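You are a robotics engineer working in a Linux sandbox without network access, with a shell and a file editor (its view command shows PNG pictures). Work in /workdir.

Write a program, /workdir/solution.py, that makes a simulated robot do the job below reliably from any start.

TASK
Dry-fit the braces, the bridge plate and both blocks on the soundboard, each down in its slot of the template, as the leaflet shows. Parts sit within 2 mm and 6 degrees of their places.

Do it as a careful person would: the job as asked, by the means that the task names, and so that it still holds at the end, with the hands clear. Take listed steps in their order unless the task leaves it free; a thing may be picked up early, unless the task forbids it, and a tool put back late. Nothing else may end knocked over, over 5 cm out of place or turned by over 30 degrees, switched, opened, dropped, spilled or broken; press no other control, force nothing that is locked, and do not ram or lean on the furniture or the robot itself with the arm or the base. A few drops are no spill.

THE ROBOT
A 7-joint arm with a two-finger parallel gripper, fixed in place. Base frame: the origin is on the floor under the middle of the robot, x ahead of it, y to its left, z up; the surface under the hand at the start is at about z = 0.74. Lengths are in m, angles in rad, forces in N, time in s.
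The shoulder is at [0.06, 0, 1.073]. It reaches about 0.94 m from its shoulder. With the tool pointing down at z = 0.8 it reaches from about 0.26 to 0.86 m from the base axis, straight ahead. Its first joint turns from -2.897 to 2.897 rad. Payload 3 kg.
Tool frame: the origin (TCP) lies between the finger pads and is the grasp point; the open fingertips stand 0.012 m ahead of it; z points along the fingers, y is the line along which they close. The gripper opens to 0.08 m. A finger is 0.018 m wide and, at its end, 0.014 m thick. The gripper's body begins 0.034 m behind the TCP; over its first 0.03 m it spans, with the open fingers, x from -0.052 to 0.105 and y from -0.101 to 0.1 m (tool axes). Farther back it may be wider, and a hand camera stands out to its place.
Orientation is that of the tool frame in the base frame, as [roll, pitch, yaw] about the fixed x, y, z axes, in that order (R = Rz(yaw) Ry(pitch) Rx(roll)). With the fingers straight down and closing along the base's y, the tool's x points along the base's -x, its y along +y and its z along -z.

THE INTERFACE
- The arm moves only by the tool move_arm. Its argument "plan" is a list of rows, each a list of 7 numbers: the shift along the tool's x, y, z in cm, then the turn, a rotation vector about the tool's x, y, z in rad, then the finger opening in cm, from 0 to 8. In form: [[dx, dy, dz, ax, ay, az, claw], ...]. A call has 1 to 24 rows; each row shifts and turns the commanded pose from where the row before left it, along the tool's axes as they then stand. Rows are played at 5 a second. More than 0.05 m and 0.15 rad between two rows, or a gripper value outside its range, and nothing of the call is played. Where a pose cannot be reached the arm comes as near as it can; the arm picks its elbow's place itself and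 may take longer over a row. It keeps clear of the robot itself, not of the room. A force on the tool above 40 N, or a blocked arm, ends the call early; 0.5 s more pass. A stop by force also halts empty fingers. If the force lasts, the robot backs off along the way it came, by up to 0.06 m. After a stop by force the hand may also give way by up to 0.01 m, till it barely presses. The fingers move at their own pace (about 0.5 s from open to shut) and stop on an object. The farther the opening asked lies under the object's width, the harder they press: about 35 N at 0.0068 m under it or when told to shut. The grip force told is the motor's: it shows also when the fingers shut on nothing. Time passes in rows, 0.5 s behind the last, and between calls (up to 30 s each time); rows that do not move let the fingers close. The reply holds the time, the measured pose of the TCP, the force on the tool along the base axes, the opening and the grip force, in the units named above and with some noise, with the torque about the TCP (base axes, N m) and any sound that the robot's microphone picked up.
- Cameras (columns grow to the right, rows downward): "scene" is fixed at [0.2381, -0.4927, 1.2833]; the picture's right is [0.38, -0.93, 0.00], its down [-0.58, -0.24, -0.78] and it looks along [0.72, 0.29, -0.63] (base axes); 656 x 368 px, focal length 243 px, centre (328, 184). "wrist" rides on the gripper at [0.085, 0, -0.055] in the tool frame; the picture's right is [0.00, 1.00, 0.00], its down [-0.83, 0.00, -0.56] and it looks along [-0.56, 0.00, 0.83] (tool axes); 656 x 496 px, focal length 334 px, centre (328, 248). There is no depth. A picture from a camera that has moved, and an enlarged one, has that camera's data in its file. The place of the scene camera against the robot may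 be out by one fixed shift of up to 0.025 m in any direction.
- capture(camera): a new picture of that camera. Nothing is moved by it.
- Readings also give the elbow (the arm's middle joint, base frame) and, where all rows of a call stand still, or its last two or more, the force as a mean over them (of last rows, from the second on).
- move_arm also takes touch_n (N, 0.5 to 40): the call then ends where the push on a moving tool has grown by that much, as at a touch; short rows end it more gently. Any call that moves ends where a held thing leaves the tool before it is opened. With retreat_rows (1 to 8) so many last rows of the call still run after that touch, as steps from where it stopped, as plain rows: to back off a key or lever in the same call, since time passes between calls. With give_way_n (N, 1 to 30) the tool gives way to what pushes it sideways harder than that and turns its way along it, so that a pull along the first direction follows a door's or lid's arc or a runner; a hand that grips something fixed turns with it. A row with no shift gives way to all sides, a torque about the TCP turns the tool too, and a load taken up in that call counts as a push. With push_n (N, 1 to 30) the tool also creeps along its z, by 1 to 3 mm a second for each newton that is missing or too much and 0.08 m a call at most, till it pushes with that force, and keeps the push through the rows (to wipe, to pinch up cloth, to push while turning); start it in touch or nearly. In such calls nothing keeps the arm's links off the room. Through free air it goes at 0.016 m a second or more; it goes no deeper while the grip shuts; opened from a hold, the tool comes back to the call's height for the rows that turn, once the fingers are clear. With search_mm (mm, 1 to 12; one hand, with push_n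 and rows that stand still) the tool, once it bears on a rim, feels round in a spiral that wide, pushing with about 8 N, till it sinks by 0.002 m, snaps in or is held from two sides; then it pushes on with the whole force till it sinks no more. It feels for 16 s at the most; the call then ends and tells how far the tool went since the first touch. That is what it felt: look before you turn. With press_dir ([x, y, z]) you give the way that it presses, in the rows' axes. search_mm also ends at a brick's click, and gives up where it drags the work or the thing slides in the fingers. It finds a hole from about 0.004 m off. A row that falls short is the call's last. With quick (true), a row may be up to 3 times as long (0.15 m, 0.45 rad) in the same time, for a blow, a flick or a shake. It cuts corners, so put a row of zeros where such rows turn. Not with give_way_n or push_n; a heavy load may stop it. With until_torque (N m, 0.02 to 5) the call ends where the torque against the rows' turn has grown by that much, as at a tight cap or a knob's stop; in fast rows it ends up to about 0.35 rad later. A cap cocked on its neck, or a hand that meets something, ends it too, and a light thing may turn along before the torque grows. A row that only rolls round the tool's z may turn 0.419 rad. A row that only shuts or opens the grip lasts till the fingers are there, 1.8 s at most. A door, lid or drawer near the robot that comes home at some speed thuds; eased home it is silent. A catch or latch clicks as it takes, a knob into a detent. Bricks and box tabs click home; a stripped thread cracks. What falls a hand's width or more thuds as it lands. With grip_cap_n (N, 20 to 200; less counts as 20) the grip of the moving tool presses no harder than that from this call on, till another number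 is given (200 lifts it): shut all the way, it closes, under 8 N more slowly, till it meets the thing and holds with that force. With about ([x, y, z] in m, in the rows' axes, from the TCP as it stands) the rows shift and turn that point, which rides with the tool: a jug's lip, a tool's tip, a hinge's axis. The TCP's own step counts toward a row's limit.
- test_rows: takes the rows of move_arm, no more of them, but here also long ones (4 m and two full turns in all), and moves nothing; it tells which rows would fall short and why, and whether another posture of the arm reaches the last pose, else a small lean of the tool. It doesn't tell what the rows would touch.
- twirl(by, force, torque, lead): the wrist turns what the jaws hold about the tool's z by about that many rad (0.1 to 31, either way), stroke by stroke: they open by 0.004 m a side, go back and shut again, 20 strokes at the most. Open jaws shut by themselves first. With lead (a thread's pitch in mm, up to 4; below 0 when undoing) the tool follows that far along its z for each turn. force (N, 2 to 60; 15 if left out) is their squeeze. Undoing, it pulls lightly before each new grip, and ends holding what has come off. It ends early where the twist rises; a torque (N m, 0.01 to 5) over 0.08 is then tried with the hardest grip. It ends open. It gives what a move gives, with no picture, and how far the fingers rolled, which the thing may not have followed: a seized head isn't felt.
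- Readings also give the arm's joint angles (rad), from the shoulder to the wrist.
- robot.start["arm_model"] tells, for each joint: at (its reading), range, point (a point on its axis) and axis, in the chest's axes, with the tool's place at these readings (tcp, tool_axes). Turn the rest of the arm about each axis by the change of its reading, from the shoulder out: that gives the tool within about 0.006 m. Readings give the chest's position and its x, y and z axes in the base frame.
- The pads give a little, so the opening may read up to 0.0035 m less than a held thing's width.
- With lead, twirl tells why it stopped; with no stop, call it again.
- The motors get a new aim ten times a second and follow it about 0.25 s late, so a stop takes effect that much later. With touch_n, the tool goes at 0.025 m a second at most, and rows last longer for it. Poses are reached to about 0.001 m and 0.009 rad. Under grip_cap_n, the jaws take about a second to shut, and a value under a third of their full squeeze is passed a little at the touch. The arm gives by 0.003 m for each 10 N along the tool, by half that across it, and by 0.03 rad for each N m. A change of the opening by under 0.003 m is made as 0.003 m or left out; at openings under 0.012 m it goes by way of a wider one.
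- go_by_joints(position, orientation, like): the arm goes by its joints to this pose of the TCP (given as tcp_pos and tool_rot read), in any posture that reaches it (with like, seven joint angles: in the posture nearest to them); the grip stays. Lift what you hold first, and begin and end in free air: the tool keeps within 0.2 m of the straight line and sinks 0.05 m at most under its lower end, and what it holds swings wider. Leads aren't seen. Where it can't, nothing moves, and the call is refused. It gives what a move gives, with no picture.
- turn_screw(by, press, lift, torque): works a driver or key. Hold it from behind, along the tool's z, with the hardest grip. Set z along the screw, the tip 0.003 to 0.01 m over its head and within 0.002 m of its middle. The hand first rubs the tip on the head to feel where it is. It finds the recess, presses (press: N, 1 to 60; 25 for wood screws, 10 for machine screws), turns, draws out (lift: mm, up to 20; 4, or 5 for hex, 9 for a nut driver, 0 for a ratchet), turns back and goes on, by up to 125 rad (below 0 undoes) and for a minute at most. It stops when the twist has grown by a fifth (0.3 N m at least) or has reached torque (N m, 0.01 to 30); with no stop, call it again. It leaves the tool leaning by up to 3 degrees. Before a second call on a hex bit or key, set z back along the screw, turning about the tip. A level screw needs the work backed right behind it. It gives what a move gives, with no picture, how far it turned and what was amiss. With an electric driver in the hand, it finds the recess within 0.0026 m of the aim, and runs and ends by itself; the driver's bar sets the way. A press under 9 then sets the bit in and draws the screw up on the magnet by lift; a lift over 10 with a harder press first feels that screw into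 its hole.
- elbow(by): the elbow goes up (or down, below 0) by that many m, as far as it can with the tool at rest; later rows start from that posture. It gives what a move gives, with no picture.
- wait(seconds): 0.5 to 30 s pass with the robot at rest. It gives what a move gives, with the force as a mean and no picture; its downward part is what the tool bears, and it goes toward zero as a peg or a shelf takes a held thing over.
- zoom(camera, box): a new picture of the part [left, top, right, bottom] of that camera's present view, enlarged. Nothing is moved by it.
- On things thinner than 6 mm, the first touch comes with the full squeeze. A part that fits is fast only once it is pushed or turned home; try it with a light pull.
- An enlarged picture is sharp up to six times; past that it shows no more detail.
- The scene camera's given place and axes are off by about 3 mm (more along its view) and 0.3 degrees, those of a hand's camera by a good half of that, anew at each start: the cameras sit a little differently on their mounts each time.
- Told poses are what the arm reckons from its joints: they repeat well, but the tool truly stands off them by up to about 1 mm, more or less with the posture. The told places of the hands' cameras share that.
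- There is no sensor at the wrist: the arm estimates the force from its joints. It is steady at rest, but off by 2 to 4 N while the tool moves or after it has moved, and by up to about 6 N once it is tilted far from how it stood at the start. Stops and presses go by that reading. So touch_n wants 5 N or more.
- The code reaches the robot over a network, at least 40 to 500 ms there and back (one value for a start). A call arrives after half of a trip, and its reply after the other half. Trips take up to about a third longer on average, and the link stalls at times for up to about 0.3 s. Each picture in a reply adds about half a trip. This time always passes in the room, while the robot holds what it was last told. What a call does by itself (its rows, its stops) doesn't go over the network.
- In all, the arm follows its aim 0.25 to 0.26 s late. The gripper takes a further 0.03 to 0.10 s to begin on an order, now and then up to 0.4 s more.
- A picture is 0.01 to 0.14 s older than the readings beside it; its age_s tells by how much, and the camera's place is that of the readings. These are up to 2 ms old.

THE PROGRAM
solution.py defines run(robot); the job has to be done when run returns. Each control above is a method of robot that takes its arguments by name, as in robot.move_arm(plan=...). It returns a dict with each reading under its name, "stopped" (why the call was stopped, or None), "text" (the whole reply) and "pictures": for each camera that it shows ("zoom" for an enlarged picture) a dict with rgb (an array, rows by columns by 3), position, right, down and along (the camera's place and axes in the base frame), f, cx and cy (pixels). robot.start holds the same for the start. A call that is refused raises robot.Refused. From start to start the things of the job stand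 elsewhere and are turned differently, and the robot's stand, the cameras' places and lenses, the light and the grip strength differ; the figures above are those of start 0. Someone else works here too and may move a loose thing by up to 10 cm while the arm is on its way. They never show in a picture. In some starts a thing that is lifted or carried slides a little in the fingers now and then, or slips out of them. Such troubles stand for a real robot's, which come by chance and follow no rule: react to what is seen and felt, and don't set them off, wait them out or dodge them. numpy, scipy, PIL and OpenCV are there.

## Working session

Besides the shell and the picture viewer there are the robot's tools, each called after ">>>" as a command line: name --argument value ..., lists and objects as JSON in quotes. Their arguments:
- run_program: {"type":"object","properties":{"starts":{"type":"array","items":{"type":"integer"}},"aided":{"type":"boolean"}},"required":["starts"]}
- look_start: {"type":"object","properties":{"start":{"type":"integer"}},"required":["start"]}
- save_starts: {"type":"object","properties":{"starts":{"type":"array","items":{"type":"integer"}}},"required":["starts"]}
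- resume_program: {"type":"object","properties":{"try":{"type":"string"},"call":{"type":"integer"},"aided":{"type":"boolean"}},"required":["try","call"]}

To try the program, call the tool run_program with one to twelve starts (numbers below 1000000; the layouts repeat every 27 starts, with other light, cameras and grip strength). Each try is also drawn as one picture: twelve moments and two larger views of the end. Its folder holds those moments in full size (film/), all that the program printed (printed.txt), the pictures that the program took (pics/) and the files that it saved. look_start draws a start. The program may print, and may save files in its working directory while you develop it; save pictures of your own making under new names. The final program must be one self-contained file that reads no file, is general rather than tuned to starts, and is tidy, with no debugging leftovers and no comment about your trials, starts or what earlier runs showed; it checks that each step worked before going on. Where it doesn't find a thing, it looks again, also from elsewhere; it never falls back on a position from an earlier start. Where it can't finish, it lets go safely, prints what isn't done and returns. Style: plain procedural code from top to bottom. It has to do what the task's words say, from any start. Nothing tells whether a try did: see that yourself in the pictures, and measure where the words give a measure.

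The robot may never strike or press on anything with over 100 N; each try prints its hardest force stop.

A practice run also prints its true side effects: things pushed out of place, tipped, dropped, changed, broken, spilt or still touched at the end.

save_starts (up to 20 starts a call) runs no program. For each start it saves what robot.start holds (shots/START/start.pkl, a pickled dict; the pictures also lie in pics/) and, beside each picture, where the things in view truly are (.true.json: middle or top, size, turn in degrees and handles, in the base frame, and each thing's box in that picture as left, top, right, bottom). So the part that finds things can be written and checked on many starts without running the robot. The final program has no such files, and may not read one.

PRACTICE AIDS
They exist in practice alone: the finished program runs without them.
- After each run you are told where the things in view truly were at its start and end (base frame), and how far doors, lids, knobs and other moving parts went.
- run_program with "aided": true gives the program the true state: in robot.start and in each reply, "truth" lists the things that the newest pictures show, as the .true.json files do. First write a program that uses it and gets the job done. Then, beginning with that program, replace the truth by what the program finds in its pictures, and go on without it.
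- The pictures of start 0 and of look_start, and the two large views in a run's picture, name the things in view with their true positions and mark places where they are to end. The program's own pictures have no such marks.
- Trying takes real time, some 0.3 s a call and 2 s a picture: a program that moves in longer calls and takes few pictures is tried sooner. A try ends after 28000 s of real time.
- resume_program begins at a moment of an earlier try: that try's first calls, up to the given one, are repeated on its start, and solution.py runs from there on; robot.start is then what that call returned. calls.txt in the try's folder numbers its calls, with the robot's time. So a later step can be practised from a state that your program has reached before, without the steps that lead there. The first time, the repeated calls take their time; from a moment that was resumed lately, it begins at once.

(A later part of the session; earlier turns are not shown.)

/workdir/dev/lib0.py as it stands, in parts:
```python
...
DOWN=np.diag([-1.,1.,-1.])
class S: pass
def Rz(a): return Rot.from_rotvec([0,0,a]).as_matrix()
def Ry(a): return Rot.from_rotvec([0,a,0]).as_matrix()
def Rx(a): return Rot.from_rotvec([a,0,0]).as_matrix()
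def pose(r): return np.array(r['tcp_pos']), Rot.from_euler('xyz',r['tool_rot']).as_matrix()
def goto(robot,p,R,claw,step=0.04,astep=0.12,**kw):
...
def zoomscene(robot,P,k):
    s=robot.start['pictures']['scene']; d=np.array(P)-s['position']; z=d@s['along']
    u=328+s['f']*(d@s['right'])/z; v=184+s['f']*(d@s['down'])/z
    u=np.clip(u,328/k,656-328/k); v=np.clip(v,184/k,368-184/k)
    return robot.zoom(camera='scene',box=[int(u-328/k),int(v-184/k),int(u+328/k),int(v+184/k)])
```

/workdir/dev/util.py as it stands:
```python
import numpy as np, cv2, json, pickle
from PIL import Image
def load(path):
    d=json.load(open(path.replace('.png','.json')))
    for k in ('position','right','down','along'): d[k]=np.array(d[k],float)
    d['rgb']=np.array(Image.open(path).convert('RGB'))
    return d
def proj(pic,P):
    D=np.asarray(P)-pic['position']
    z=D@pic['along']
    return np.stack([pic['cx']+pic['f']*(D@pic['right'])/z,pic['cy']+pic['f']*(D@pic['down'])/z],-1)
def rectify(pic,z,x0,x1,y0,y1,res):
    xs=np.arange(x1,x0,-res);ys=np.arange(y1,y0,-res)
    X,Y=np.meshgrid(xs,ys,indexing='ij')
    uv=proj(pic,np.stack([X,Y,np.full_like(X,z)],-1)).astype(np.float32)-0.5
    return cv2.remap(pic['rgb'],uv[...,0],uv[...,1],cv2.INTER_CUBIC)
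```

```bash
cd /workdir/dev; cat > shapefit.py <<'EOF'
from util import *
import glob
from scipy.optimize import least_squares
from scipy.spatial import ConvexHull
from scipy.spatial.transform import Rotation as Rot
from scipy.ndimage import gaussian_filter1d
np.set_printoptions(precision=2,suppress=True,linewidth=200)
def verts(L,W,H,He,Lf,cy,cz):
    return np.array([[s*x/2,t*y,z] for s in(-1,1) for t in(-1,1) for x,h in((L,He),(Lf,H)) for y,z in((W/2,0),(W/2,h-cz),(W/2-cy,h))])/1000
def world(V,q): return Rot.from_rotvec([0,0,np.radians(q[2])]).apply(V)+[q[0]/1000,q[1]/1000,0.74]
def samp(p,ch,uv): 
    uv=uv.astype(np.float32)-0.5
    return cv2.remap(ch,uv[...,0],uv[...,1],cv2.INTER_LINEAR,borderMode=cv2.BORDER_REPLICATE)
def run(name,dims,q,files,free,gain):
    pics=[load(f) for f in files]
    for p in pics:
        im=p['rgb'].astype(np.float32)*gain; p['im']=im; p['w']=np.clip((im[...,0]-im[...,2])/(im.sum(2)+10),0,0.2)
    dims=np.array(dims,float); d0=dims.copy(); Q=np.tile(np.r_[q,0.],(len(pics),1))
    def uvs(p,dims,q): return proj(p,world(verts(*dims),q)+[0,0,q[3]/1000])
    for it,reach in enumerate([25,15,10,6,4,3,3,3]):
        obs=[]
        for p,q_ in zip(pics,Q):
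            uv=uvs(p,dims,q_); h=ConvexHull(uv).vertices; o=[]
            rc=max(2.5,reach*p['f']/1000)
            for a,b in zip(h,np.roll(h,-1)):
                L=np.linalg.norm(uv[b]-uv[a]); 
                if L<4: continue
                t=np.linspace(1.5/L,1-1.5/L,max(2,min(25,int(L/2)))); d=(uv[b]-uv[a])/L; n=np.array([d[1],-d[0]])
                P=uv[a]+t[:,None]*(uv[b]-uv[a]); s=np.arange(-rc-5,rc+5,0.1)
                X=P[:,None]+s[None,:,None]*n
                g=-gaussian_filter1d(samp(p,p['w'],X),12,axis=1,order=1); g[:,abs(s)>rc]=0
                k=g.argmax(1); ar=np.arange(len(k)); ok=(g[ar,k]>0.002)&(P[:,0]>3)&(P[:,0]<653)&(P[:,1]>3)
                for i in np.where(ok)[0]: o.append((a,b,*X[i,k[i]]))
            obs.append(np.array(o))
        fr=free if it>1 else []
        def res(x):
            d=dims.copy(); d[fr]=x[:len(fr)]; QQ=x[len(fr):].reshape(-1,4); r=[]
            for p,q_,o in zip(pics,QQ,obs):
                uv=uvs(p,d,q_); a=uv[o[:,0].astype(int)];b=uv[o[:,1].astype(int)]; e=b-a;e/=np.linalg.norm(e,axis=1)[:,None]
                r.append(((o[:,2]-a[:,0])*e[:,1]-(o[:,3]-a[:,1])*e[:,0])/0.5)
            r.append((QQ[:,3]-QQ[:,3].mean())/0.2); r.append([QQ[:,3].mean()/1]); r.append((QQ[:,2]-QQ[:,2].mean())/0.2); r.append((d-d0)/5)
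            return np.concatenate(r)
        o=least_squares(res,np.r_[dims[fr],Q.ravel()],loss='soft_l1' if it<3 else 'cauchy')
        dims[fr]=o.x[:len(fr)]; Q=o.x[len(fr):].reshape(-1,4)
    print(name,dims,'res',np.median(abs(o.fun))*0.5,Q[:,3])
d='../runs/008_start6/pics/%s_zoom.png'
gain=np.array([96,98,91.]);gain=(gain.mean()/gain).astype(np.float32)
run('finger',[48,7,12,5,24,1,1.5],[437,-301,-19],[d%k for k in('032','036','040')],[1,2,3,4,5,6],gain)
run('cedar',[36,10,11,5,18,1.3,1.5],[444,-470,7],[d%k for k in('043','047','051')],[1,2,3,4,5,6],gain)
run('lower',[255,8,15,5,170,1.2,1.5],[566,201,-5],[d%k for k in('005','008','027')],[3,4],gain)
run('upper',[255,8,15,5,170,1.2,1.5],[607,243,3],[d%k for k in('005','008','015')],[3,4],gain)
run('trans',[180,11,15,5,90,1.5,1.5],[607,284,-4],[d%k for k in('008','012','015')],[3,4,5],gain)
run('long',[165,7,13,5,83,1,1.5],[613,347,1],[d%k for k in('008','012','015','019')],[3,4,5],gain)
run('short',[120,7,13,5,60,1,1.5],[673,388,-4],[d%k for k in('012','019')],[3,4,5],gain)
EOF
python3 shapefit.py
cat > fing.py <<'EOF'
from util import *
from scipy.optimize import least_squares
from scipy.spatial.transform import Rotation as Rot
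from scipy.ndimage import gaussian_filter1d
np.set_printoptions(precision=2,suppress=True,linewidth=200)
obsall=[];cams=[]
def edges(g,gap):
    xf,xr,zt,zb,yo=g; y=gap/2+yo; E=[]
    for s in(-1,1):
        E+=[([xf,s*y,zt-3],[xf,s*y,zb+2],[0,s,0]),([xf-2,s*y,zb],[xr+2,s*y,zb],[0,s,0]),([xf,s*(y-1.5),zt],[xf,s*(y-6),zt],[0,0,1]),([xr,s*(y-1.5),zb],[xr,s*(y-6),zb],[-1,0,0])]
    t=np.linspace(0,1,10)[:,None]
    return np.concatenate([np.array(a)+t*(np.array(b)-a) for a,b,n in E]),np.concatenate([np.tile(np.array(b)-a,(10,1)) for a,b,n in E]),np.concatenate([np.tile(n,(10,1)) for a,b,n in E])
def pr(c,off,P):
    X=(P-c['pos']-off)@c['A']; return X[:,:2]/X[:,2:]*c['f']+[c['cx'],c['cy']]
import sys
items=[]
for s in range(27):
    d=pickle.load(open(f'../shots/{s}/start.pkl','rb')); p=d['pictures']['wrist']; R=Rot.from_euler('xyz',d['tool_rot']).as_matrix()
    A=R.T@np.stack([p['right'],p['down'],p['along']],1); pos=R.T@(p['position']-d['tcp_pos'])*1000
    items.append(dict(A=A,pos=pos,f=p['f'],cx=p['cx'],cy=p['cy'],g=p['rgb'].astype(np.float32).mean(2),gap=d['opening']*1000,s=s))
print('told mount',np.mean([c['pos'] for c in items],0),np.std([c['pos'] for c in items],0),Rot.from_matrix([c['A'] for c in items]).mean().as_matrix().round(5).tolist())
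g=np.array([8.8,-8.8,12,-6,7.6]);O=np.zeros((27,3))
for it,rc in enumerate([10,8,5,3,2,2]):
    obs=[]
    for c,off in zip(items,O):
        P,D,N=edges(g,c['gap']); uv=pr(c,off,P); t=pr(c,off,P+D*1e-3)-uv; n=np.c_[t[:,1],-t[:,0]]; n/=np.linalg.norm(n,axis=1)[:,None]
        n*=np.sign(((pr(c,off,P+N*0.01)-uv)*n).sum(1))[:,None]
        s=np.arange(-rc-5,rc+5,0.1); X=(uv[:,None]+s[None,:,None]*n[:,None]).astype(np.float32)
        pf=cv2.remap(c['g'],X[...,0]-.5,X[...,1]-.5,cv2.INTER_LINEAR)
        gr=gaussian_filter1d(np.log(pf+10) if it<3 else pf,12,axis=1,order=1); gr[:,abs(s)>rc]=0; k=gr.argmax(1)
        obs.append((X[np.arange(len(k)),k],n))
    def res(x):
        g=np.r_[x[0],-x[0],x[1:4]];O=x[4:].reshape(-1,3)
        return np.concatenate([((pr(c,off,edges(g,c['gap'])[0])-u)*n).sum(1)/0.3 for c,off,(u,n) in zip(items,O,obs)]+[O.ravel()/1.0,[(x[1]-12)*0]])
    o=least_squares(res,np.r_[g[0],g[2:],O.ravel()],loss='cauchy' if it>2 else 'soft_l1',max_nfev=20); x=o.x
    g=np.r_[x[0],-x[0],x[1:4]];O=x[4:].reshape(-1,3)
    print(g,np.median(abs(o.fun))*.3)
print(O.mean(0),O.std(0)); print(O.T)
print(np.median(o.fun[:27*80].reshape(27,8,10),axis=(0,2))*.3)
EOF
time python3 fing.py
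```

```text
finger [48.    7.5  11.65  4.16 22.91  1.77  1.7 ] res 0.1881119517397245 [0.64 0.71 0.45]
cedar [36.   10.39 10.5   4.   17.18  1.66  1.59] res 0.12998482606816708 [0.51 0.92 0.93]
lower [255.     8.    15.     4.72 166.79   1.2    1.5 ] res 0.19458838164732128 [-0.18  0.1  -0.  ]
upper [255.     8.    15.     4.32 164.08   1.2    1.5 ] res 0.10634476676580462 [0.21 0.49 0.47]
trans [180.    11.    15.     4.37  89.99   0.99   1.5 ] res 0.10481212857384836 [0.6  0.57 0.56]
long [165.     7.    13.     4.5   79.95   1.25   1.5 ] res 0.10138855230413654 [0.49 0.48 0.44 0.46]
short [120.     7.    13.     4.32  57.32   0.86   1.5 ] res 0.1060751147989254 [0.85 0.64]
told mount [ 85.12  -0.06 -54.35] [0.49 0.41 0.22] [[-0.00019, -0.82701, -0.56218], [1.0, -0.00022, -2e-05], [-0.0001, -0.56218, 0.82701]]
[ 9.47 -9.47  9.9  -3.86  8.55] 0.31757780461066254
[ 9.52 -9.52  9.94 -3.74  8.64] 0.21062139167724406
[ 9.52 -9.52  9.94 -3.73  8.65] 0.20292146500763544
[ 9.59 -9.59 10.29 -3.47  8.75] 0.16836271554897678
[ 9.59 -9.59 10.27 -3.48  8.74] 0.1874963081514002
[ 9.59 -9.59 10.27 -3.48  8.74] 0.19196102172957932
[0.18 0.23 0.37] [1.47 1.21 1.48]
[[-0.37 -0.18  1.03  0.2   1.12 -2.19 -0.07 -1.44  2.65  1.06 -0.9  -1.81  1.48 -1.87 -0.8  -0.13 -1.36  2.66 -1.72  1.31 -0.03  0.5   2.53 -0.86  2.7  -0.34  1.7 ]
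 [ 0.73 -1.86  1.06  0.27 -0.69  0.94  0.98 -1.26  1.05  0.67  0.13 -2.23  1.05  2.76  0.63 -1.15  0.2   2.81 -0.73 -0.04  1.16  1.41 -0.19 -0.25  0.13 -1.65  0.3 ]
 [ 1.6   4.51 -0.56  0.47 -1.   -0.07  1.28  2.34 -1.87 -1.06  0.89  2.05 -0.48 -1.45  2.54 -0.61  0.96  0.46 -0.51 -0.5   0.94  2.39 -0.59  0.44 -1.79 -0.07 -0.3 ]]
[ 0.   -0.    0.    0.1  -0.    0.01 -0.   -0.1 ]
real	0m56.223s
user	1m3.714s
sys	0m0.361s
```

```bash
cd /workdir; cat dev/lib0.py > solution.py; cat >> solution.py <<'EOF'
def run(robot):
    S.last=robot.start; out=[]
    def rec(tag):
        r=robot.capture(camera='wrist'); p=r['pictures']['wrist']; P,R=pose(S.last)
        out.append(dict(tag=tag,pic=p,tcp=P,R=R,gap=S.last['opening'],q=S.last['joint angles']))
        print(tag,(R.T@(p['position']-P)*1000).round(1),S.last['opening'],P)
    R=Ry(0.5)@DOWN
    goto(robot,[0.5,-0.07,1.0],DOWN,0.08)
    for g in (0.08,0.05,0.02,0.0):
        goto(robot,[0.4,-0.07,1.0],R,g); rec('gap')
    for yaw,lean in ((0,0),(1.5,0),(-1.5,0),(0,0.45),(3.0,0)):
        goto(robot,[0.64,-0.07,0.86],Rz(yaw/2)@DOWN,0.08)
        goto(robot,[0.64,-0.07,0.86],Rz(yaw)@Ry(lean)@DOWN,0.08); rec('he')
    goto(robot,[0.64,-0.07,0.86],Rz(1.5)@DOWN,0.0)
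    goto(robot,[0.665,-0.05,0.79],DOWN,0.0)
    goto(robot,[0.665,-0.05,0.77],DOWN,0.0,step=0.001,touch_n=5); S.last=robot.wait(seconds=0.5); print(S.last['force']); rec('touch')
    goto(robot,[0.665,-0.05,0.95],DOWN,0.08)
    goto(robot,[0.62,-0.45,0.98],Rz(-0.6)@DOWN,0.08); rec('pedal')
    goto(robot,[0.60,-0.55,0.98],Rz(-0.1)@DOWN,0.08); rec('pedal')
    pickle.dump(out,open('cal.pkl','wb'))
EOF
```

```text
(no output)
```

>>> run_program --starts '[13,19]' --aided true

```text
start 13: the program ran to its end; ended at 61 s after 34 calls; force stops 0; side effects: none; picture: runs/010_start13/film.png
truly, at the start (base frame, m): lower cross brace middle [0.787, 0.198, 0.748], turned 3.0 degrees; upper cross brace middle [0.69, 0.25, 0.747], turned 2.0 degrees; transverse bar middle [0.734, 0.294, 0.747], turned -4.0 degrees; long tone bar middle [0.637, 0.336, 0.746], turned 3.0 degrees; short tone bar middle [0.73, 0.383, 0.746], turned 17.0 degrees; finger brace middle [0.479, -0.326, 0.746], turned 31.0 degrees; finger brace middle [0.571, -0.437, 0.746], turned -16.0 degrees; cedar brace middle [0.496, -0.425, 0.745], turned -26.0 degrees; cedar brace middle [0.443, -0.454, 0.745], turned -3.0 degrees; neck block middle [0.77, -0.347, 0.774], turned -114.0 degrees; tail block middle [0.791, -0.415, 0.774], turned -77.0 degrees; bridge plate middle [0.802, -0.479, 0.755], turned -80.0 degrees
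truly, at the end (base frame, m): lower cross brace middle [0.787, 0.198, 0.748], turned 3.0 degrees; upper cross brace middle [0.69, 0.25, 0.747], turned 2.0 degrees; transverse bar middle [0.734, 0.294, 0.747], turned -4.0 degrees; long tone bar middle [0.637, 0.336, 0.746], turned 3.0 degrees; short tone bar middle [0.73, 0.383, 0.746], turned 17.0 degrees; finger brace middle [0.479, -0.326, 0.746], turned 31.0 degrees; finger brace middle [0.685, -0.342, 0.746], turned 14.0 degrees; finger brace middle [0.532, -0.381, 0.746], turned 21.0 degrees; finger brace middle [0.623, -0.373, 0.746], turned 34.0 degrees; finger brace middle [0.571, -0.437, 0.746], turned -16.0 degrees; finger brace middle [0.69, -0.411, 0.746], turned -1.0 degrees; cedar brace middle [0.496, -0.425, 0.745], turned -26.0 degrees; cedar brace middle [0.671, -0.456, 0.745], turned -28.0 degrees; cedar brace middle [0.443, -0.454, 0.745], turned -3.0 degrees; cedar brace middle [0.738, -0.547, 0.745], turned -21.0 degrees; neck block middle [0.77, -0.347, 0.774], turned -114.0 degrees
gap [ 84.9   0.1 -54.3] 0.0799 [ 0.3997 -0.0699  0.9995]
gap [ 85.   -0.2 -54.1] 0.05 [ 0.4006 -0.0698  1.0002]
gap [ 84.9   0.3 -54.3] 0.02 [ 0.3995 -0.07    1.0002]
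gap [ 84.8   0.2 -54.1] 0.0 [ 0.4004 -0.0699  1.0003]
he [ 85.1   0.1 -53.3] 0.0795 [ 0.6405 -0.0696  0.861 ]
he [ 86.   -0.5 -53.8] 0.0795 [ 0.6397 -0.0689  0.8592]
he [ 85.6   0.4 -53.9] 0.0795 [ 0.6406 -0.0697  0.8598]
he [ 85.    0.4 -53.5] 0.0795 [ 0.6393 -0.0709  0.8607]
he [ 86.4   0.1 -54.1] 0.0795 [ 0.6396 -0.0705  0.8597]
[0.6, -0.6, 1.2]
touch [ 85.4  -0.  -54.3] 0.0 [ 0.6646 -0.0499  0.7759]
pedal [ 85.6  -0.2 -54. ] 0.0799 [ 0.6192 -0.4494  0.9817]
pedal [ 85.4   0.  -54. ] 0.0799 [ 0.599  -0.5504  0.9796]

start 19: the program ran to its end; ended at 54 s after 34 calls; force stops 0; side effects: none; picture: runs/010_start19/film.png
truly, at the start (base frame, m): lower cross brace middle [0.638, 0.196, 0.748], turned -3.0 degrees; upper cross brace middle [0.671, 0.243, 0.747], turned 0.0 degrees; transverse bar middle [0.642, 0.292, 0.747], turned -4.0 degrees; long tone bar middle [0.653, 0.339, 0.746], turned -1.0 degrees; short tone bar middle [0.747, 0.407, 0.746], turned 3.0 degrees; finger brace middle [0.45, -0.249, 0.746], turned 7.0 degrees; finger brace middle [0.74, -0.357, 0.746], turned 17.0 degrees; finger brace middle [0.565, -0.39, 0.746], turned -17.0 degrees; finger brace middle [0.67, -0.342, 0.746], turned 30.0 degrees; finger brace middle [0.533, -0.341, 0.746], turned 10.0 degrees; cedar brace middle [0.453, -0.442, 0.745], turned -18.0 degrees; cedar brace middle [0.713, -0.414, 0.745], turned 16.0 degrees; neck block middle [0.841, -0.34, 0.774], turned -102.0 degrees; tail block middle [0.842, -0.403, 0.774], turned -122.0 degrees; bridge plate middle [0.762, -0.476, 0.755], turned -103.0 degrees
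truly, at the end (base frame, m): finger brace middle [0.45, -0.249, 0.746], turned 7.0 degrees; finger brace middle [0.74, -0.357, 0.746], turned 17.0 degrees; finger brace middle [0.565, -0.39, 0.746], turned -17.0 degrees; finger brace middle [0.67, -0.342, 0.746], turned 30.0 degrees; finger brace middle [0.533, -0.341, 0.746], turned 10.0 degrees; finger brace middle [0.583, -0.426, 0.746], turned 1.0 degrees; cedar brace middle [0.453, -0.442, 0.745], turned -18.0 degrees; cedar brace middle [0.713, -0.414, 0.745], turned 16.0 degrees; cedar brace middle [0.592, -0.456, 0.745], turned 0.0 degrees; cedar brace middle [0.608, -0.523, 0.745], turned -18.0 degrees; neck block middle [0.841, -0.34, 0.774], turned -102.0 degrees; tail block middle [0.842, -0.403, 0.774], turned -122.0 degrees; bridge plate middle [0.762, -0.476, 0.755], turned -103.0 degrees; red plug middle [0.682, -0.61, 0.747], turned -90.0 degrees; red patch lead middle [0.564, -0.645, 0.743]; red plug middle [0.682, -0.68, 0.747], turned -90.0 degrees
gap [ 84.2   0.4 -54.6] 0.0801 [ 0.4006 -0.0698  1.    ]
gap [ 84.1   0.3 -54.6] 0.0499 [ 0.4006 -0.0698  0.9999]
gap [ 84.4   0.1 -54.8] 0.02 [ 0.3996 -0.0699  0.9998]
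gap [ 84.4   0.  -54.7] 0.0 [ 0.3997 -0.0707  0.9998]
he [ 84.5   0.3 -54.2] 0.0796 [ 0.6401 -0.0703  0.8596]
he [ 84.6  -0.5 -54.3] 0.0796 [ 0.6402 -0.0699  0.8603]
he [ 85.2   0.5 -54.3] 0.0796 [ 0.6396 -0.0701  0.86  ]
he [ 83.9   0.5 -54.4] 0.0796 [ 0.6402 -0.0696  0.8604]
he [ 85.3   0.1 -54.3] 0.0796 [ 0.6402 -0.0696  0.8602]
[-0.3, 0.0, -0.3]
touch [ 84.4   0.4 -54.4] 0.0 [ 0.6656 -0.0499  0.7761]
pedal [ 84.8   0.2 -53.7] 0.0801 [ 0.6193 -0.4499  0.9811]
pedal [ 84.9  -0.2 -54.2] 0.0801 [ 0.5996 -0.549   0.9791]
```

```bash
cd /workdir; ls; ls dev runs runs/010_start13 runs/010_start13/pics; cat solution.py; cat dev/util.py dev/lib0.py
```

```text
dev
pics
runs
shots
solution.py
start0
dev:
ba.py
fing.py
lib0.py
mont.py
shapefit.py
util.py

runs:
002_start1
003_start0
005_start0
006_start1
007_start0
008_start6
009_start0
010_start13
010_start19

runs/010_start13:
cal.pkl
calls.txt
film
film.png
pics
printed.txt
solution.py

runs/010_start13/pics:
000_scene.json
000_scene.png
000_wrist.json
000_wrist.png
004_wrist.json
004_wrist.png
006_wrist.json
006_wrist.png
008_wrist.json
008_wrist.png
011_wrist.json
011_wrist.png
014_wrist.json
014_wrist.png
018_wrist.json
018_wrist.png
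022_wrist.json
022_wrist.png
026_wrist.json
026_wrist.png
030_wrist.json
030_wrist.png
037_wrist.json
037_wrist.png
041_wrist.json
041_wrist.png
043_wrist.json
043_wrist.png
import numpy as np, time, pickle
from scipy.spatial.transform import Rotation as Rot
DOWN=np.diag([-1.,1.,-1.])
class S: pass
def Rz(a): return Rot.from_rotvec([0,0,a]).as_matrix()
def Ry(a): return Rot.from_rotvec([0,a,0]).as_matrix()
def Rx(a): return Rot.from_rotvec([a,0,0]).as_matrix()
def pose(r): return np.array(r['tcp_pos']), Rot.from_euler('xyz',r['tool_rot']).as_matrix()
def goto(robot,p,R,claw,step=0.04,astep=0.12,**kw):
    p0,R0=pose(S.last)
    p=np.array(p,float)
    rv=Rot.from_matrix(R0.T@R).as_rotvec()
    n=int(max(1,np.ceil(np.linalg.norm(p-p0)/step),np.ceil(np.linalg.norm(rv)/astep)))
    rows=[];Rk=R0
    for k in range(n):
        rows.append([*(Rk.T@(p-p0)/n*100),*(rv/n),claw*100]); Rk=Rk@Rot.from_rotvec(rv/n).as_matrix()
    for i in range(0,n,24):
        t=time.time()
        S.last=robot.move_arm(plan=[[float(x) for x in r] for r in rows[i:i+24]],**kw)
    p1,R1=pose(S.last)

    return S.last
def cap(robot,boxes=()):
    r=robot.capture(camera='wrist')
    for b in boxes: robot.zoom(camera='wrist',box=b)
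    return r
def campose(c,R):
    return np.array(c)-R@np.array([0.085,0,-0.055])
def zoomat(robot,P,k):
    p,R=pose(S.last)
    c=p+R@np.array([0.085,0,-0.055]); d=R.T@(np.array(P)-c)
    z=d@[-0.562,0,0.827]; u=328+334.4*d[1]/z; v=248+334.4*(d@[-0.827,0,-0.562])/z
    u=np.clip(u,328/k,656-328/k); v=np.clip(v,248/k,496-248/k)
    return robot.zoom(camera='wrist',box=[int(u-328/k),int(v-248/k),int(u+328/k),int(v+248/k)])
def zoomscene(robot,P,k):
    s=robot.start['pictures']['scene']; d=np.array(P)-s['position']; z=d@s['along']
    u=328+s['f']*(d@s['right'])/z; v=184+s['f']*(d@s['down'])/z
    u=np.clip(u,328/k,656-328/k); v=np.clip(v,184/k,368-184/k)
    return robot.zoom(camera='scene',box=[int(u-328/k),int(v-184/k),int(u+328/k),int(v+184/k)])
def run(robot):
    S.last=robot.start; out=[]
    def rec(tag):
        r=robot.capture(camera='wrist'); p=r['pictures']['wrist']; P,R=pose(S.last)
        out.append(dict(tag=tag,pic=p,tcp=P,R=R,gap=S.last['opening'],q=S.last['joint angles']))
        print(tag,(R.T@(p['position']-P)*1000).round(1),S.last['opening'],P)
    R=Ry(0.5)@DOWN
    goto(robot,[0.5,-0.07,1.0],DOWN,0.08)
    for g in (0.08,0.05,0.02,0.0):
        goto(robot,[0.4,-0.07,1.0],R,g); rec('gap')
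    for yaw,lean in ((0,0),(1.5,0),(-1.5,0),(0,0.45),(3.0,0)):
        goto(robot,[0.64,-0.07,0.86],Rz(yaw/2)@DOWN,0.08)
        goto(robot,[0.64,-0.07,0.86],Rz(yaw)@Ry(lean)@DOWN,0.08); rec('he')
    goto(robot,[0.64,-0.07,0.86],Rz(1.5)@DOWN,0.0)
    goto(robot,[0.665,-0.05,0.79],DOWN,0.0)
    goto(robot,[0.665,-0.05,0.77],DOWN,0.0,step=0.001,touch_n=5); S.last=robot.wait(seconds=0.5); print(S.last['force']); rec('touch')
    goto(robot,[0.665,-0.05,0.95],DOWN,0.08)
    goto(robot,[0.62,-0.45,0.98],Rz(-0.6)@DOWN,0.08); rec('pedal')
    goto(robot,[0.60,-0.55,0.98],Rz(-0.1)@DOWN,0.08); rec('pedal')
    pickle.dump(out,open('cal.pkl','wb'))
import numpy as np, cv2, json, pickle
from PIL import Image
def load(path):
    d=json.load(open(path.replace('.png','.json')))
    for k in ('position','right','down','along'): d[k]=np.array(d[k],float)
    d['rgb']=np.array(Image.open(path).convert('RGB'))
    return d
def proj(pic,P):
    D=np.asarray(P)-pic['position']
    z=D@pic['along']
    return np.stack([pic['cx']+pic['f']*(D@pic['right'])/z,pic['cy']+pic['f']*(D@pic['down'])/z],-1)
def rectify(pic,z,x0,x1,y0,y1,res):
    xs=np.arange(x1,x0,-res);ys=np.arange(y1,y0,-res)
    X,Y=np.meshgrid(xs,ys,indexing='ij')
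    uv=proj(pic,np.stack([X,Y,np.full_like(X,z)],-1)).astype(np.float32)-0.5
    return cv2.remap(pic['rgb'],uv[...,0],uv[...,1],cv2.INTER_CUBIC)
import numpy as np, time, pickle
from scipy.spatial.transform import Rotation as Rot
DOWN=np.diag([-1.,1.,-1.])
class S: pass
def Rz(a): return Rot.from_rotvec([0,0,a]).as_matrix()
def Ry(a): return Rot.from_rotvec([0,a,0]).as_matrix()
def Rx(a): return Rot.from_rotvec([a,0,0]).as_matrix()
def pose(r): return np.array(r['tcp_pos']), Rot.from_euler('xyz',r['tool_rot']).as_matrix()
def goto(robot,p,R,claw,step=0.04,astep=0.12,**kw):
    p0,R0=pose(S.last)
    p=np.array(p,float)
    rv=Rot.from_matrix(R0.T@R).as_rotvec()
    n=int(max(1,np.ceil(np.linalg.norm(p-p0)/step),np.ceil(np.linalg.norm(rv)/astep)))
    rows=[];Rk=R0
    for k in range(n):
        rows.append([*(Rk.T@(p-p0)/n*100),*(rv/n),claw*100]); Rk=Rk@Rot.from_rotvec(rv/n).as_matrix()
    for i in range(0,n,24):
        t=time.time()
        S.last=robot.move_arm(plan=[[float(x) for x in r] for r in rows[i:i+24]],**kw)
    p1,R1=pose(S.last)

    return S.last
def cap(robot,boxes=()):
    r=robot.capture(camera='wrist')
    for b in boxes: robot.zoom(camera='wrist',box=b)
    return r
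def campose(c,R):
    return np.array(c)-R@np.array([0.085,0,-0.055])
def zoomat(robot,P,k):
    p,R=pose(S.last)
    c=p+R@np.array([0.085,0,-0.055]); d=R.T@(np.array(P)-c)
    z=d@[-0.562,0,0.827]; u=328+334.4*d[1]/z; v=248+334.4*(d@[-0.827,0,-0.562])/z
    u=np.clip(u,328/k,656-328/k); v=np.clip(v,248/k,496-248/k)
    return robot.zoom(camera='wrist',box=[int(u-328/k),int(v-248/k),int(u+328/k),int(v+248/k)])
def zoomscene(robot,P,k):
    s=robot.start['pictures']['scene']; d=np.array(P)-s['position']; z=d@s['along']
    u=328+s['f']*(d@s['right'])/z; v=184+s['f']*(d@s['down'])/z
    u=np.clip(u,328/k,656-328/k); v=np.clip(v,184/k,368-184/k)
    return robot.zoom(camera='scene',box=[int(u-328/k),int(v-184/k),int(u+328/k),int(v+184/k)])
```

```bash
cd /workdir; cat dev/ba.py; echo ------; cat dev/fing.py; echo ------; cat dev/shapefit.py
```

```text
from util import *
import glob
from scipy.optimize import least_squares
from scipy.spatial.transform import Rotation as Rot
from scipy.ndimage import gaussian_filter1d
slots=[('tail',0,192.3,0,58,18),('neck',0,-186.5,0,58,30),('trans',0,-136.7,0,180,11),
('c',57,-167.6,0,36,10),('c',-57,-167.6,0,36,10),('c',51.8,-105.8,90,36,10),('c',-51.8,-105.8,90,36,10),
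('x',30.2,15.2,45,255,8),('x',-30.2,15.2,135,255,8),
('f',51.2,-9.5,-45,48,7),('f',79.5,18.8,-45,48,7),('f',108,47.1,-45,48,7),('f',-51.2,-9.5,45,48,7),('f',-79.5,18.8,45,48,7),('f',-108,47.1,45,48,7),
('lt',4.9,111.3,13,165,7),('st',-24.1,139.4,13,120,7)]
P0=np.array([[s[1],s[2],s[3],s[4]+3.4,s[5]+3.4] for s in slots],float)
plate0=np.array([79,45.3,78,-78, (49.8-45.3)*1.,(49.8-45.3)*1.])  # y back, y front, x+, x-, diag offsets (x-y)
def polys(P,pl):
    out=[]
    for x,y,a,L,W in P:
        c,s=np.cos(np.radians(a)),np.sin(np.radians(a))
        out.append(np.array([[L,W],[-L,W],[-L,-W],[L,-W]])/2@np.array([[c,s],[-s,c]])+[x,y])
    yb,yf,xp,xm,dp,dm=pl
    out.append(np.array([[xp,yb],[xm,yb],[xm,-xm-dm],[-(yf+dm),yf],[yf+dp,yf],[xp,xp-dp]]))
    return out
def samples(pol):
    idx=[]
    for i,p in enumerate(pol):
        for j in range(len(p)):
            a,b=p[j],p[(j+1)%len(p)];L=np.linalg.norm(b-a)
            for t in np.linspace(1.5/L,1-1.5/L,max(3,int(L/3))):
                q=a+t*(b-a)
                if all(cv2.pointPolygonTest(o.astype(np.float32),tuple(map(float,q)),True)<-1.6 for k,o in enumerate(pol) if k!=i): idx.append((i,j,t))
    return idx
idx=samples(polys(P0,plate0))
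I=np.array([i[0] for i in idx]);J=np.array([i[1] for i in idx]);T=np.array([i[2] for i in idx])
def pts(P,pl):
    pol=polys(P,pl); V=np.zeros((len(pol),7,2))
    for i,p in enumerate(pol): V[i,:len(p)]=p; V[i,len(p)]=p[0]
    a=V[I,J];b=V[I,J+1]; d=b-a; d/=np.linalg.norm(d,axis=1)[:,None]
    return a+T[:,None]*(b-a),np.stack([d[:,1],-d[:,0]],1)
fs=[f'../runs/007_start0/pics/{n}.png' for n in '003_wrist 007_wrist 010_wrist 014_wrist 017_wrist 021_wrist 024_wrist 028_wrist 031_wrist 034_wrist'.split()]
pics=[load(f) for f in fs]
def cam(p,d):
    A=np.stack([p['right'],p['down'],p['along']],1); U,_,Vt=np.linalg.svd(A); A=U@Vt
    return p['position']+d[:3]/1000, Rot.from_rotvec(d[3:]/1000).as_matrix()@A
def W(q): return np.concatenate([q/1000+[0.665,-0.07],np.full(q.shape[:-1]+(1,),0.764)],-1)
def pr(p,d,q):
    c,A=cam(p,d); X=(W(q)-c)@A
    return X[...,:2]/X[...,2:]*p['f']+[p['cx'],p['cy']]
def back(p,d,uv):
    c,A=cam(p,d); r=np.c_[(uv-[p['cx'],p['cy']])/p['f'],np.ones(len(uv))]@A.T
    X=c+r*((0.764-c[2])/r[:,2:]); return (X[:,:2]-[0.665,-0.07])*1000
D=np.zeros((len(pics),6));P=P0.copy();pl=plate0.copy()
for it,rng in enumerate([3,1.5,1.0,1.0]):
    q,n=pts(P,pl); obs=[]
    for p,d in zip(pics,D):
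        s=np.arange(-rng-2,rng+2,0.05)
        uv=pr(p,d,q[:,None]+s[None,:,None]*n[:,None]).astype(np.float32)
        g=cv2.remap(p['rgb'][...,0].astype(np.float32),uv[...,0]-0.5,uv[...,1]-0.5,cv2.INTER_CUBIC,borderValue=np.nan)
        r=gaussian_filter1d(g,9,axis=1,order=2)
        r[:,np.abs(s)>rng]=-1e9; ok=np.isfinite(g).all(1); r[~ok]=0
        k=r.argmax(1); ar=np.arange(len(k))
        con=np.minimum(g[ar,np.clip(k-25,0,len(s)-1)],g[ar,np.clip(k+25,0,len(s)-1)])-g[ar,k]
        u=uv[ar,k]; ok&=(con>25)&~((u[:,1]>335)&((u[:,0]<205)|(u[:,0]>445)))
        obs.append((np.where(ok)[0],u[ok].astype(float)))
    def res(x):
        P=x[:85].reshape(17,5);pl=x[85:91];D=x[91:-6].reshape(-1,6); m=x[-6:]
        q,n=pts(P,pl);r=[]
        for p,d,(k,u) in zip(pics,D,obs):
            r.append(((back(p,d,u)-q[k])*n[k]).sum(1)/0.1)
        r.append(((D-m)/[.3,.3,.3,2,2,2]).ravel()*0.3)
        r.append((x[:85]-P0.ravel())*0.01)
        r.append([(P[0,0]+P[1,0])*100,(P[0,0]-P[1,0])*100,(P[7,1]-15.2)*100])
        return np.concatenate(r)
    o=least_squares(res,np.r_[P.ravel(),pl,D.ravel(),np.zeros(6)],loss='soft_l1',max_nfev=15)
    x=o.x;P=x[:85].reshape(17,5);pl=x[85:91];D=x[91:-6].reshape(-1,6)
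    print(it,np.median(np.abs(o.fun))*0.1,len(o.fun))
np.set_printoptions(suppress=True,precision=2,linewidth=150)
for s,p in zip(slots,P): print(s[0],p,p[3]-s[4],p[4]-s[5])
print(pl);print(D)
------
from util import *
from scipy.optimize import least_squares
from scipy.spatial.transform import Rotation as Rot
from scipy.ndimage import gaussian_filter1d
np.set_printoptions(precision=2,suppress=True,linewidth=200)
obsall=[];cams=[]
def edges(g,gap):
    xf,xr,zt,zb,yo=g; y=gap/2+yo; E=[]
    for s in(-1,1):
        E+=[([xf,s*y,zt-3],[xf,s*y,zb+2],[0,s,0]),([xf-2,s*y,zb],[xr+2,s*y,zb],[0,s,0]),([xf,s*(y-1.5),zt],[xf,s*(y-6),zt],[0,0,1]),([xr,s*(y-1.5),zb],[xr,s*(y-6),zb],[-1,0,0])]
    t=np.linspace(0,1,10)[:,None]
    return np.concatenate([np.array(a)+t*(np.array(b)-a) for a,b,n in E]),np.concatenate([np.tile(np.array(b)-a,(10,1)) for a,b,n in E]),np.concatenate([np.tile(n,(10,1)) for a,b,n in E])
def pr(c,off,P):
    X=(P-c['pos']-off)@c['A']; return X[:,:2]/X[:,2:]*c['f']+[c['cx'],c['cy']]
import sys
items=[]
for s in range(27):
    d=pickle.load(open(f'../shots/{s}/start.pkl','rb')); p=d['pictures']['wrist']; R=Rot.from_euler('xyz',d['tool_rot']).as_matrix()
    A=R.T@np.stack([p['right'],p['down'],p['along']],1); pos=R.T@(p['position']-d['tcp_pos'])*1000
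    items.append(dict(A=A,pos=pos,f=p['f'],cx=p['cx'],cy=p['cy'],g=p['rgb'].astype(np.float32).mean(2),gap=d['opening']*1000,s=s))
print('told mount',np.mean([c['pos'] for c in items],0),np.std([c['pos'] for c in items],0),Rot.from_matrix([c['A'] for c in items]).mean().as_matrix().round(5).tolist())
g=np.array([8.8,-8.8,12,-6,7.6]);O=np.zeros((27,3))
for it,rc in enumerate([10,8,5,3,2,2]):
    obs=[]
    for c,off in zip(items,O):
        P,D,N=edges(g,c['gap']); uv=pr(c,off,P); t=pr(c,off,P+D*1e-3)-uv; n=np.c_[t[:,1],-t[:,0]]; n/=np.linalg.norm(n,axis=1)[:,None]
        n*=np.sign(((pr(c,off,P+N*0.01)-uv)*n).sum(1))[:,None]
        s=np.arange(-rc-5,rc+5,0.1); X=(uv[:,None]+s[None,:,None]*n[:,None]).astype(np.float32)
        pf=cv2.remap(c['g'],X[...,0]-.5,X[...,1]-.5,cv2.INTER_LINEAR)
        gr=gaussian_filter1d(np.log(pf+10) if it<3 else pf,12,axis=1,order=1); gr[:,abs(s)>rc]=0; k=gr.argmax(1)
        obs.append((X[np.arange(len(k)),k],n))
    def res(x):
        g=np.r_[x[0],-x[0],x[1:4]];O=x[4:].reshape(-1,3)
        return np.concatenate([((pr(c,off,edges(g,c['gap'])[0])-u)*n).sum(1)/0.3 for c,off,(u,n) in zip(items,O,obs)]+[O.ravel()/1.0,[(x[1]-12)*0]])
    o=least_squares(res,np.r_[g[0],g[2:],O.ravel()],loss='cauchy' if it>2 else 'soft_l1',max_nfev=20); x=o.x
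    g=np.r_[x[0],-x[0],x[1:4]];O=x[4:].reshape(-1,3)
    print(g,np.median(abs(o.fun))*.3)
print(O.mean(0),O.std(0)); print(O.T)
print(np.median(o.fun[:27*80].reshape(27,8,10),axis=(0,2))*.3)
------
from util import *
import glob
from scipy.optimize import least_squares
from scipy.spatial import ConvexHull
from scipy.spatial.transform import Rotation as Rot
from scipy.ndimage import gaussian_filter1d
np.set_printoptions(precision=2,suppress=True,linewidth=200)
def verts(L,W,H,He,Lf,cy,cz):
    return np.array([[s*x/2,t*y,z] for s in(-1,1) for t in(-1,1) for x,h in((L,He),(Lf,H)) for y,z in((W/2,0),(W/2,h-cz),(W/2-cy,h))])/1000
def world(V,q): return Rot.from_rotvec([0,0,np.radians(q[2])]).apply(V)+[q[0]/1000,q[1]/1000,0.74]
def samp(p,ch,uv): 
    uv=uv.astype(np.float32)-0.5
    return cv2.remap(ch,uv[...,0],uv[...,1],cv2.INTER_LINEAR,borderMode=cv2.BORDER_REPLICATE)
def run(name,dims,q,files,free,gain):
    pics=[load(f) for f in files]
    for p in pics:
        im=p['rgb'].astype(np.float32)*gain; p['im']=im; p['w']=np.clip((im[...,0]-im[...,2])/(im.sum(2)+10),0,0.2)
    dims=np.array(dims,float); d0=dims.copy(); Q=np.tile(np.r_[q,0.],(len(pics),1))
    def uvs(p,dims,q): return proj(p,world(verts(*dims),q)+[0,0,q[3]/1000])
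    for it,reach in enumerate([25,15,10,6,4,3,3,3]):
        obs=[]
        for p,q_ in zip(pics,Q):
            uv=uvs(p,dims,q_); h=ConvexHull(uv).vertices; o=[]
            rc=max(2.5,reach*p['f']/1000)
            for a,b in zip(h,np.roll(h,-1)):
                L=np.linalg.norm(uv[b]-uv[a]); 
                if L<4: continue
                t=np.linspace(1.5/L,1-1.5/L,max(2,min(25,int(L/2)))); d=(uv[b]-uv[a])/L; n=np.array([d[1],-d[0]])
                P=uv[a]+t[:,None]*(uv[b]-uv[a]); s=np.arange(-rc-5,rc+5,0.1)
                X=P[:,None]+s[None,:,None]*n
                g=-gaussian_filter1d(samp(p,p['w'],X),12,axis=1,order=1); g[:,abs(s)>rc]=0
                k=g.argmax(1); ar=np.arange(len(k)); ok=(g[ar,k]>0.002)&(P[:,0]>3)&(P[:,0]<653)&(P[:,1]>3)
                for i in np.where(ok)[0]: o.append((a,b,*X[i,k[i]]))
            obs.append(np.array(o))
        fr=free if it>1 else []
        def res(x):
            d=dims.copy(); d[fr]=x[:len(fr)]; QQ=x[len(fr):].reshape(-1,4); r=[]
            for p,q_,o in zip(pics,QQ,obs):
                uv=uvs(p,d,q_); a=uv[o[:,0].astype(int)];b=uv[o[:,1].astype(int)]; e=b-a;e/=np.linalg.norm(e,axis=1)[:,None]
                r.append(((o[:,2]-a[:,0])*e[:,1]-(o[:,3]-a[:,1])*e[:,0])/0.5)
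            r.append((QQ[:,3]-QQ[:,3].mean())/0.2); r.append([QQ[:,3].mean()/1]); r.append((QQ[:,2]-QQ[:,2].mean())/0.2); r.append((d-d0)/5)
            return np.concatenate(r)
        o=least_squares(res,np.r_[dims[fr],Q.ravel()],loss='soft_l1' if it<3 else 'cauchy')
        dims[fr]=o.x[:len(fr)]; Q=o.x[len(fr):].reshape(-1,4)
    print(name,dims,'res',np.median(abs(o.fun))*0.5,Q[:,3])
d='../runs/008_start6/pics/%s_zoom.png'
gain=np.array([96,98,91.]);gain=(gain.mean()/gain).astype(np.float32)
run('finger',[48,7,12,5,24,1,1.5],[437,-301,-19],[d%k for k in('032','036','040')],[1,2,3,4,5,6],gain)
run('cedar',[36,10,11,5,18,1.3,1.5],[444,-470,7],[d%k for k in('043','047','051')],[1,2,3,4,5,6],gain)
run('lower',[255,8,15,5,170,1.2,1.5],[566,201,-5],[d%k for k in('005','008','027')],[3,4],gain)
run('upper',[255,8,15,5,170,1.2,1.5],[607,243,3],[d%k for k in('005','008','015')],[3,4],gain)
run('trans',[180,11,15,5,90,1.5,1.5],[607,284,-4],[d%k for k in('008','012','015')],[3,4,5],gain)
run('long',[165,7,13,5,83,1,1.5],[613,347,1],[d%k for k in('008','012','015','019')],[3,4,5],gain)
run('short',[120,7,13,5,60,1,1.5],[673,388,-4],[d%k for k in('012','019')],[3,4,5],gain)
```

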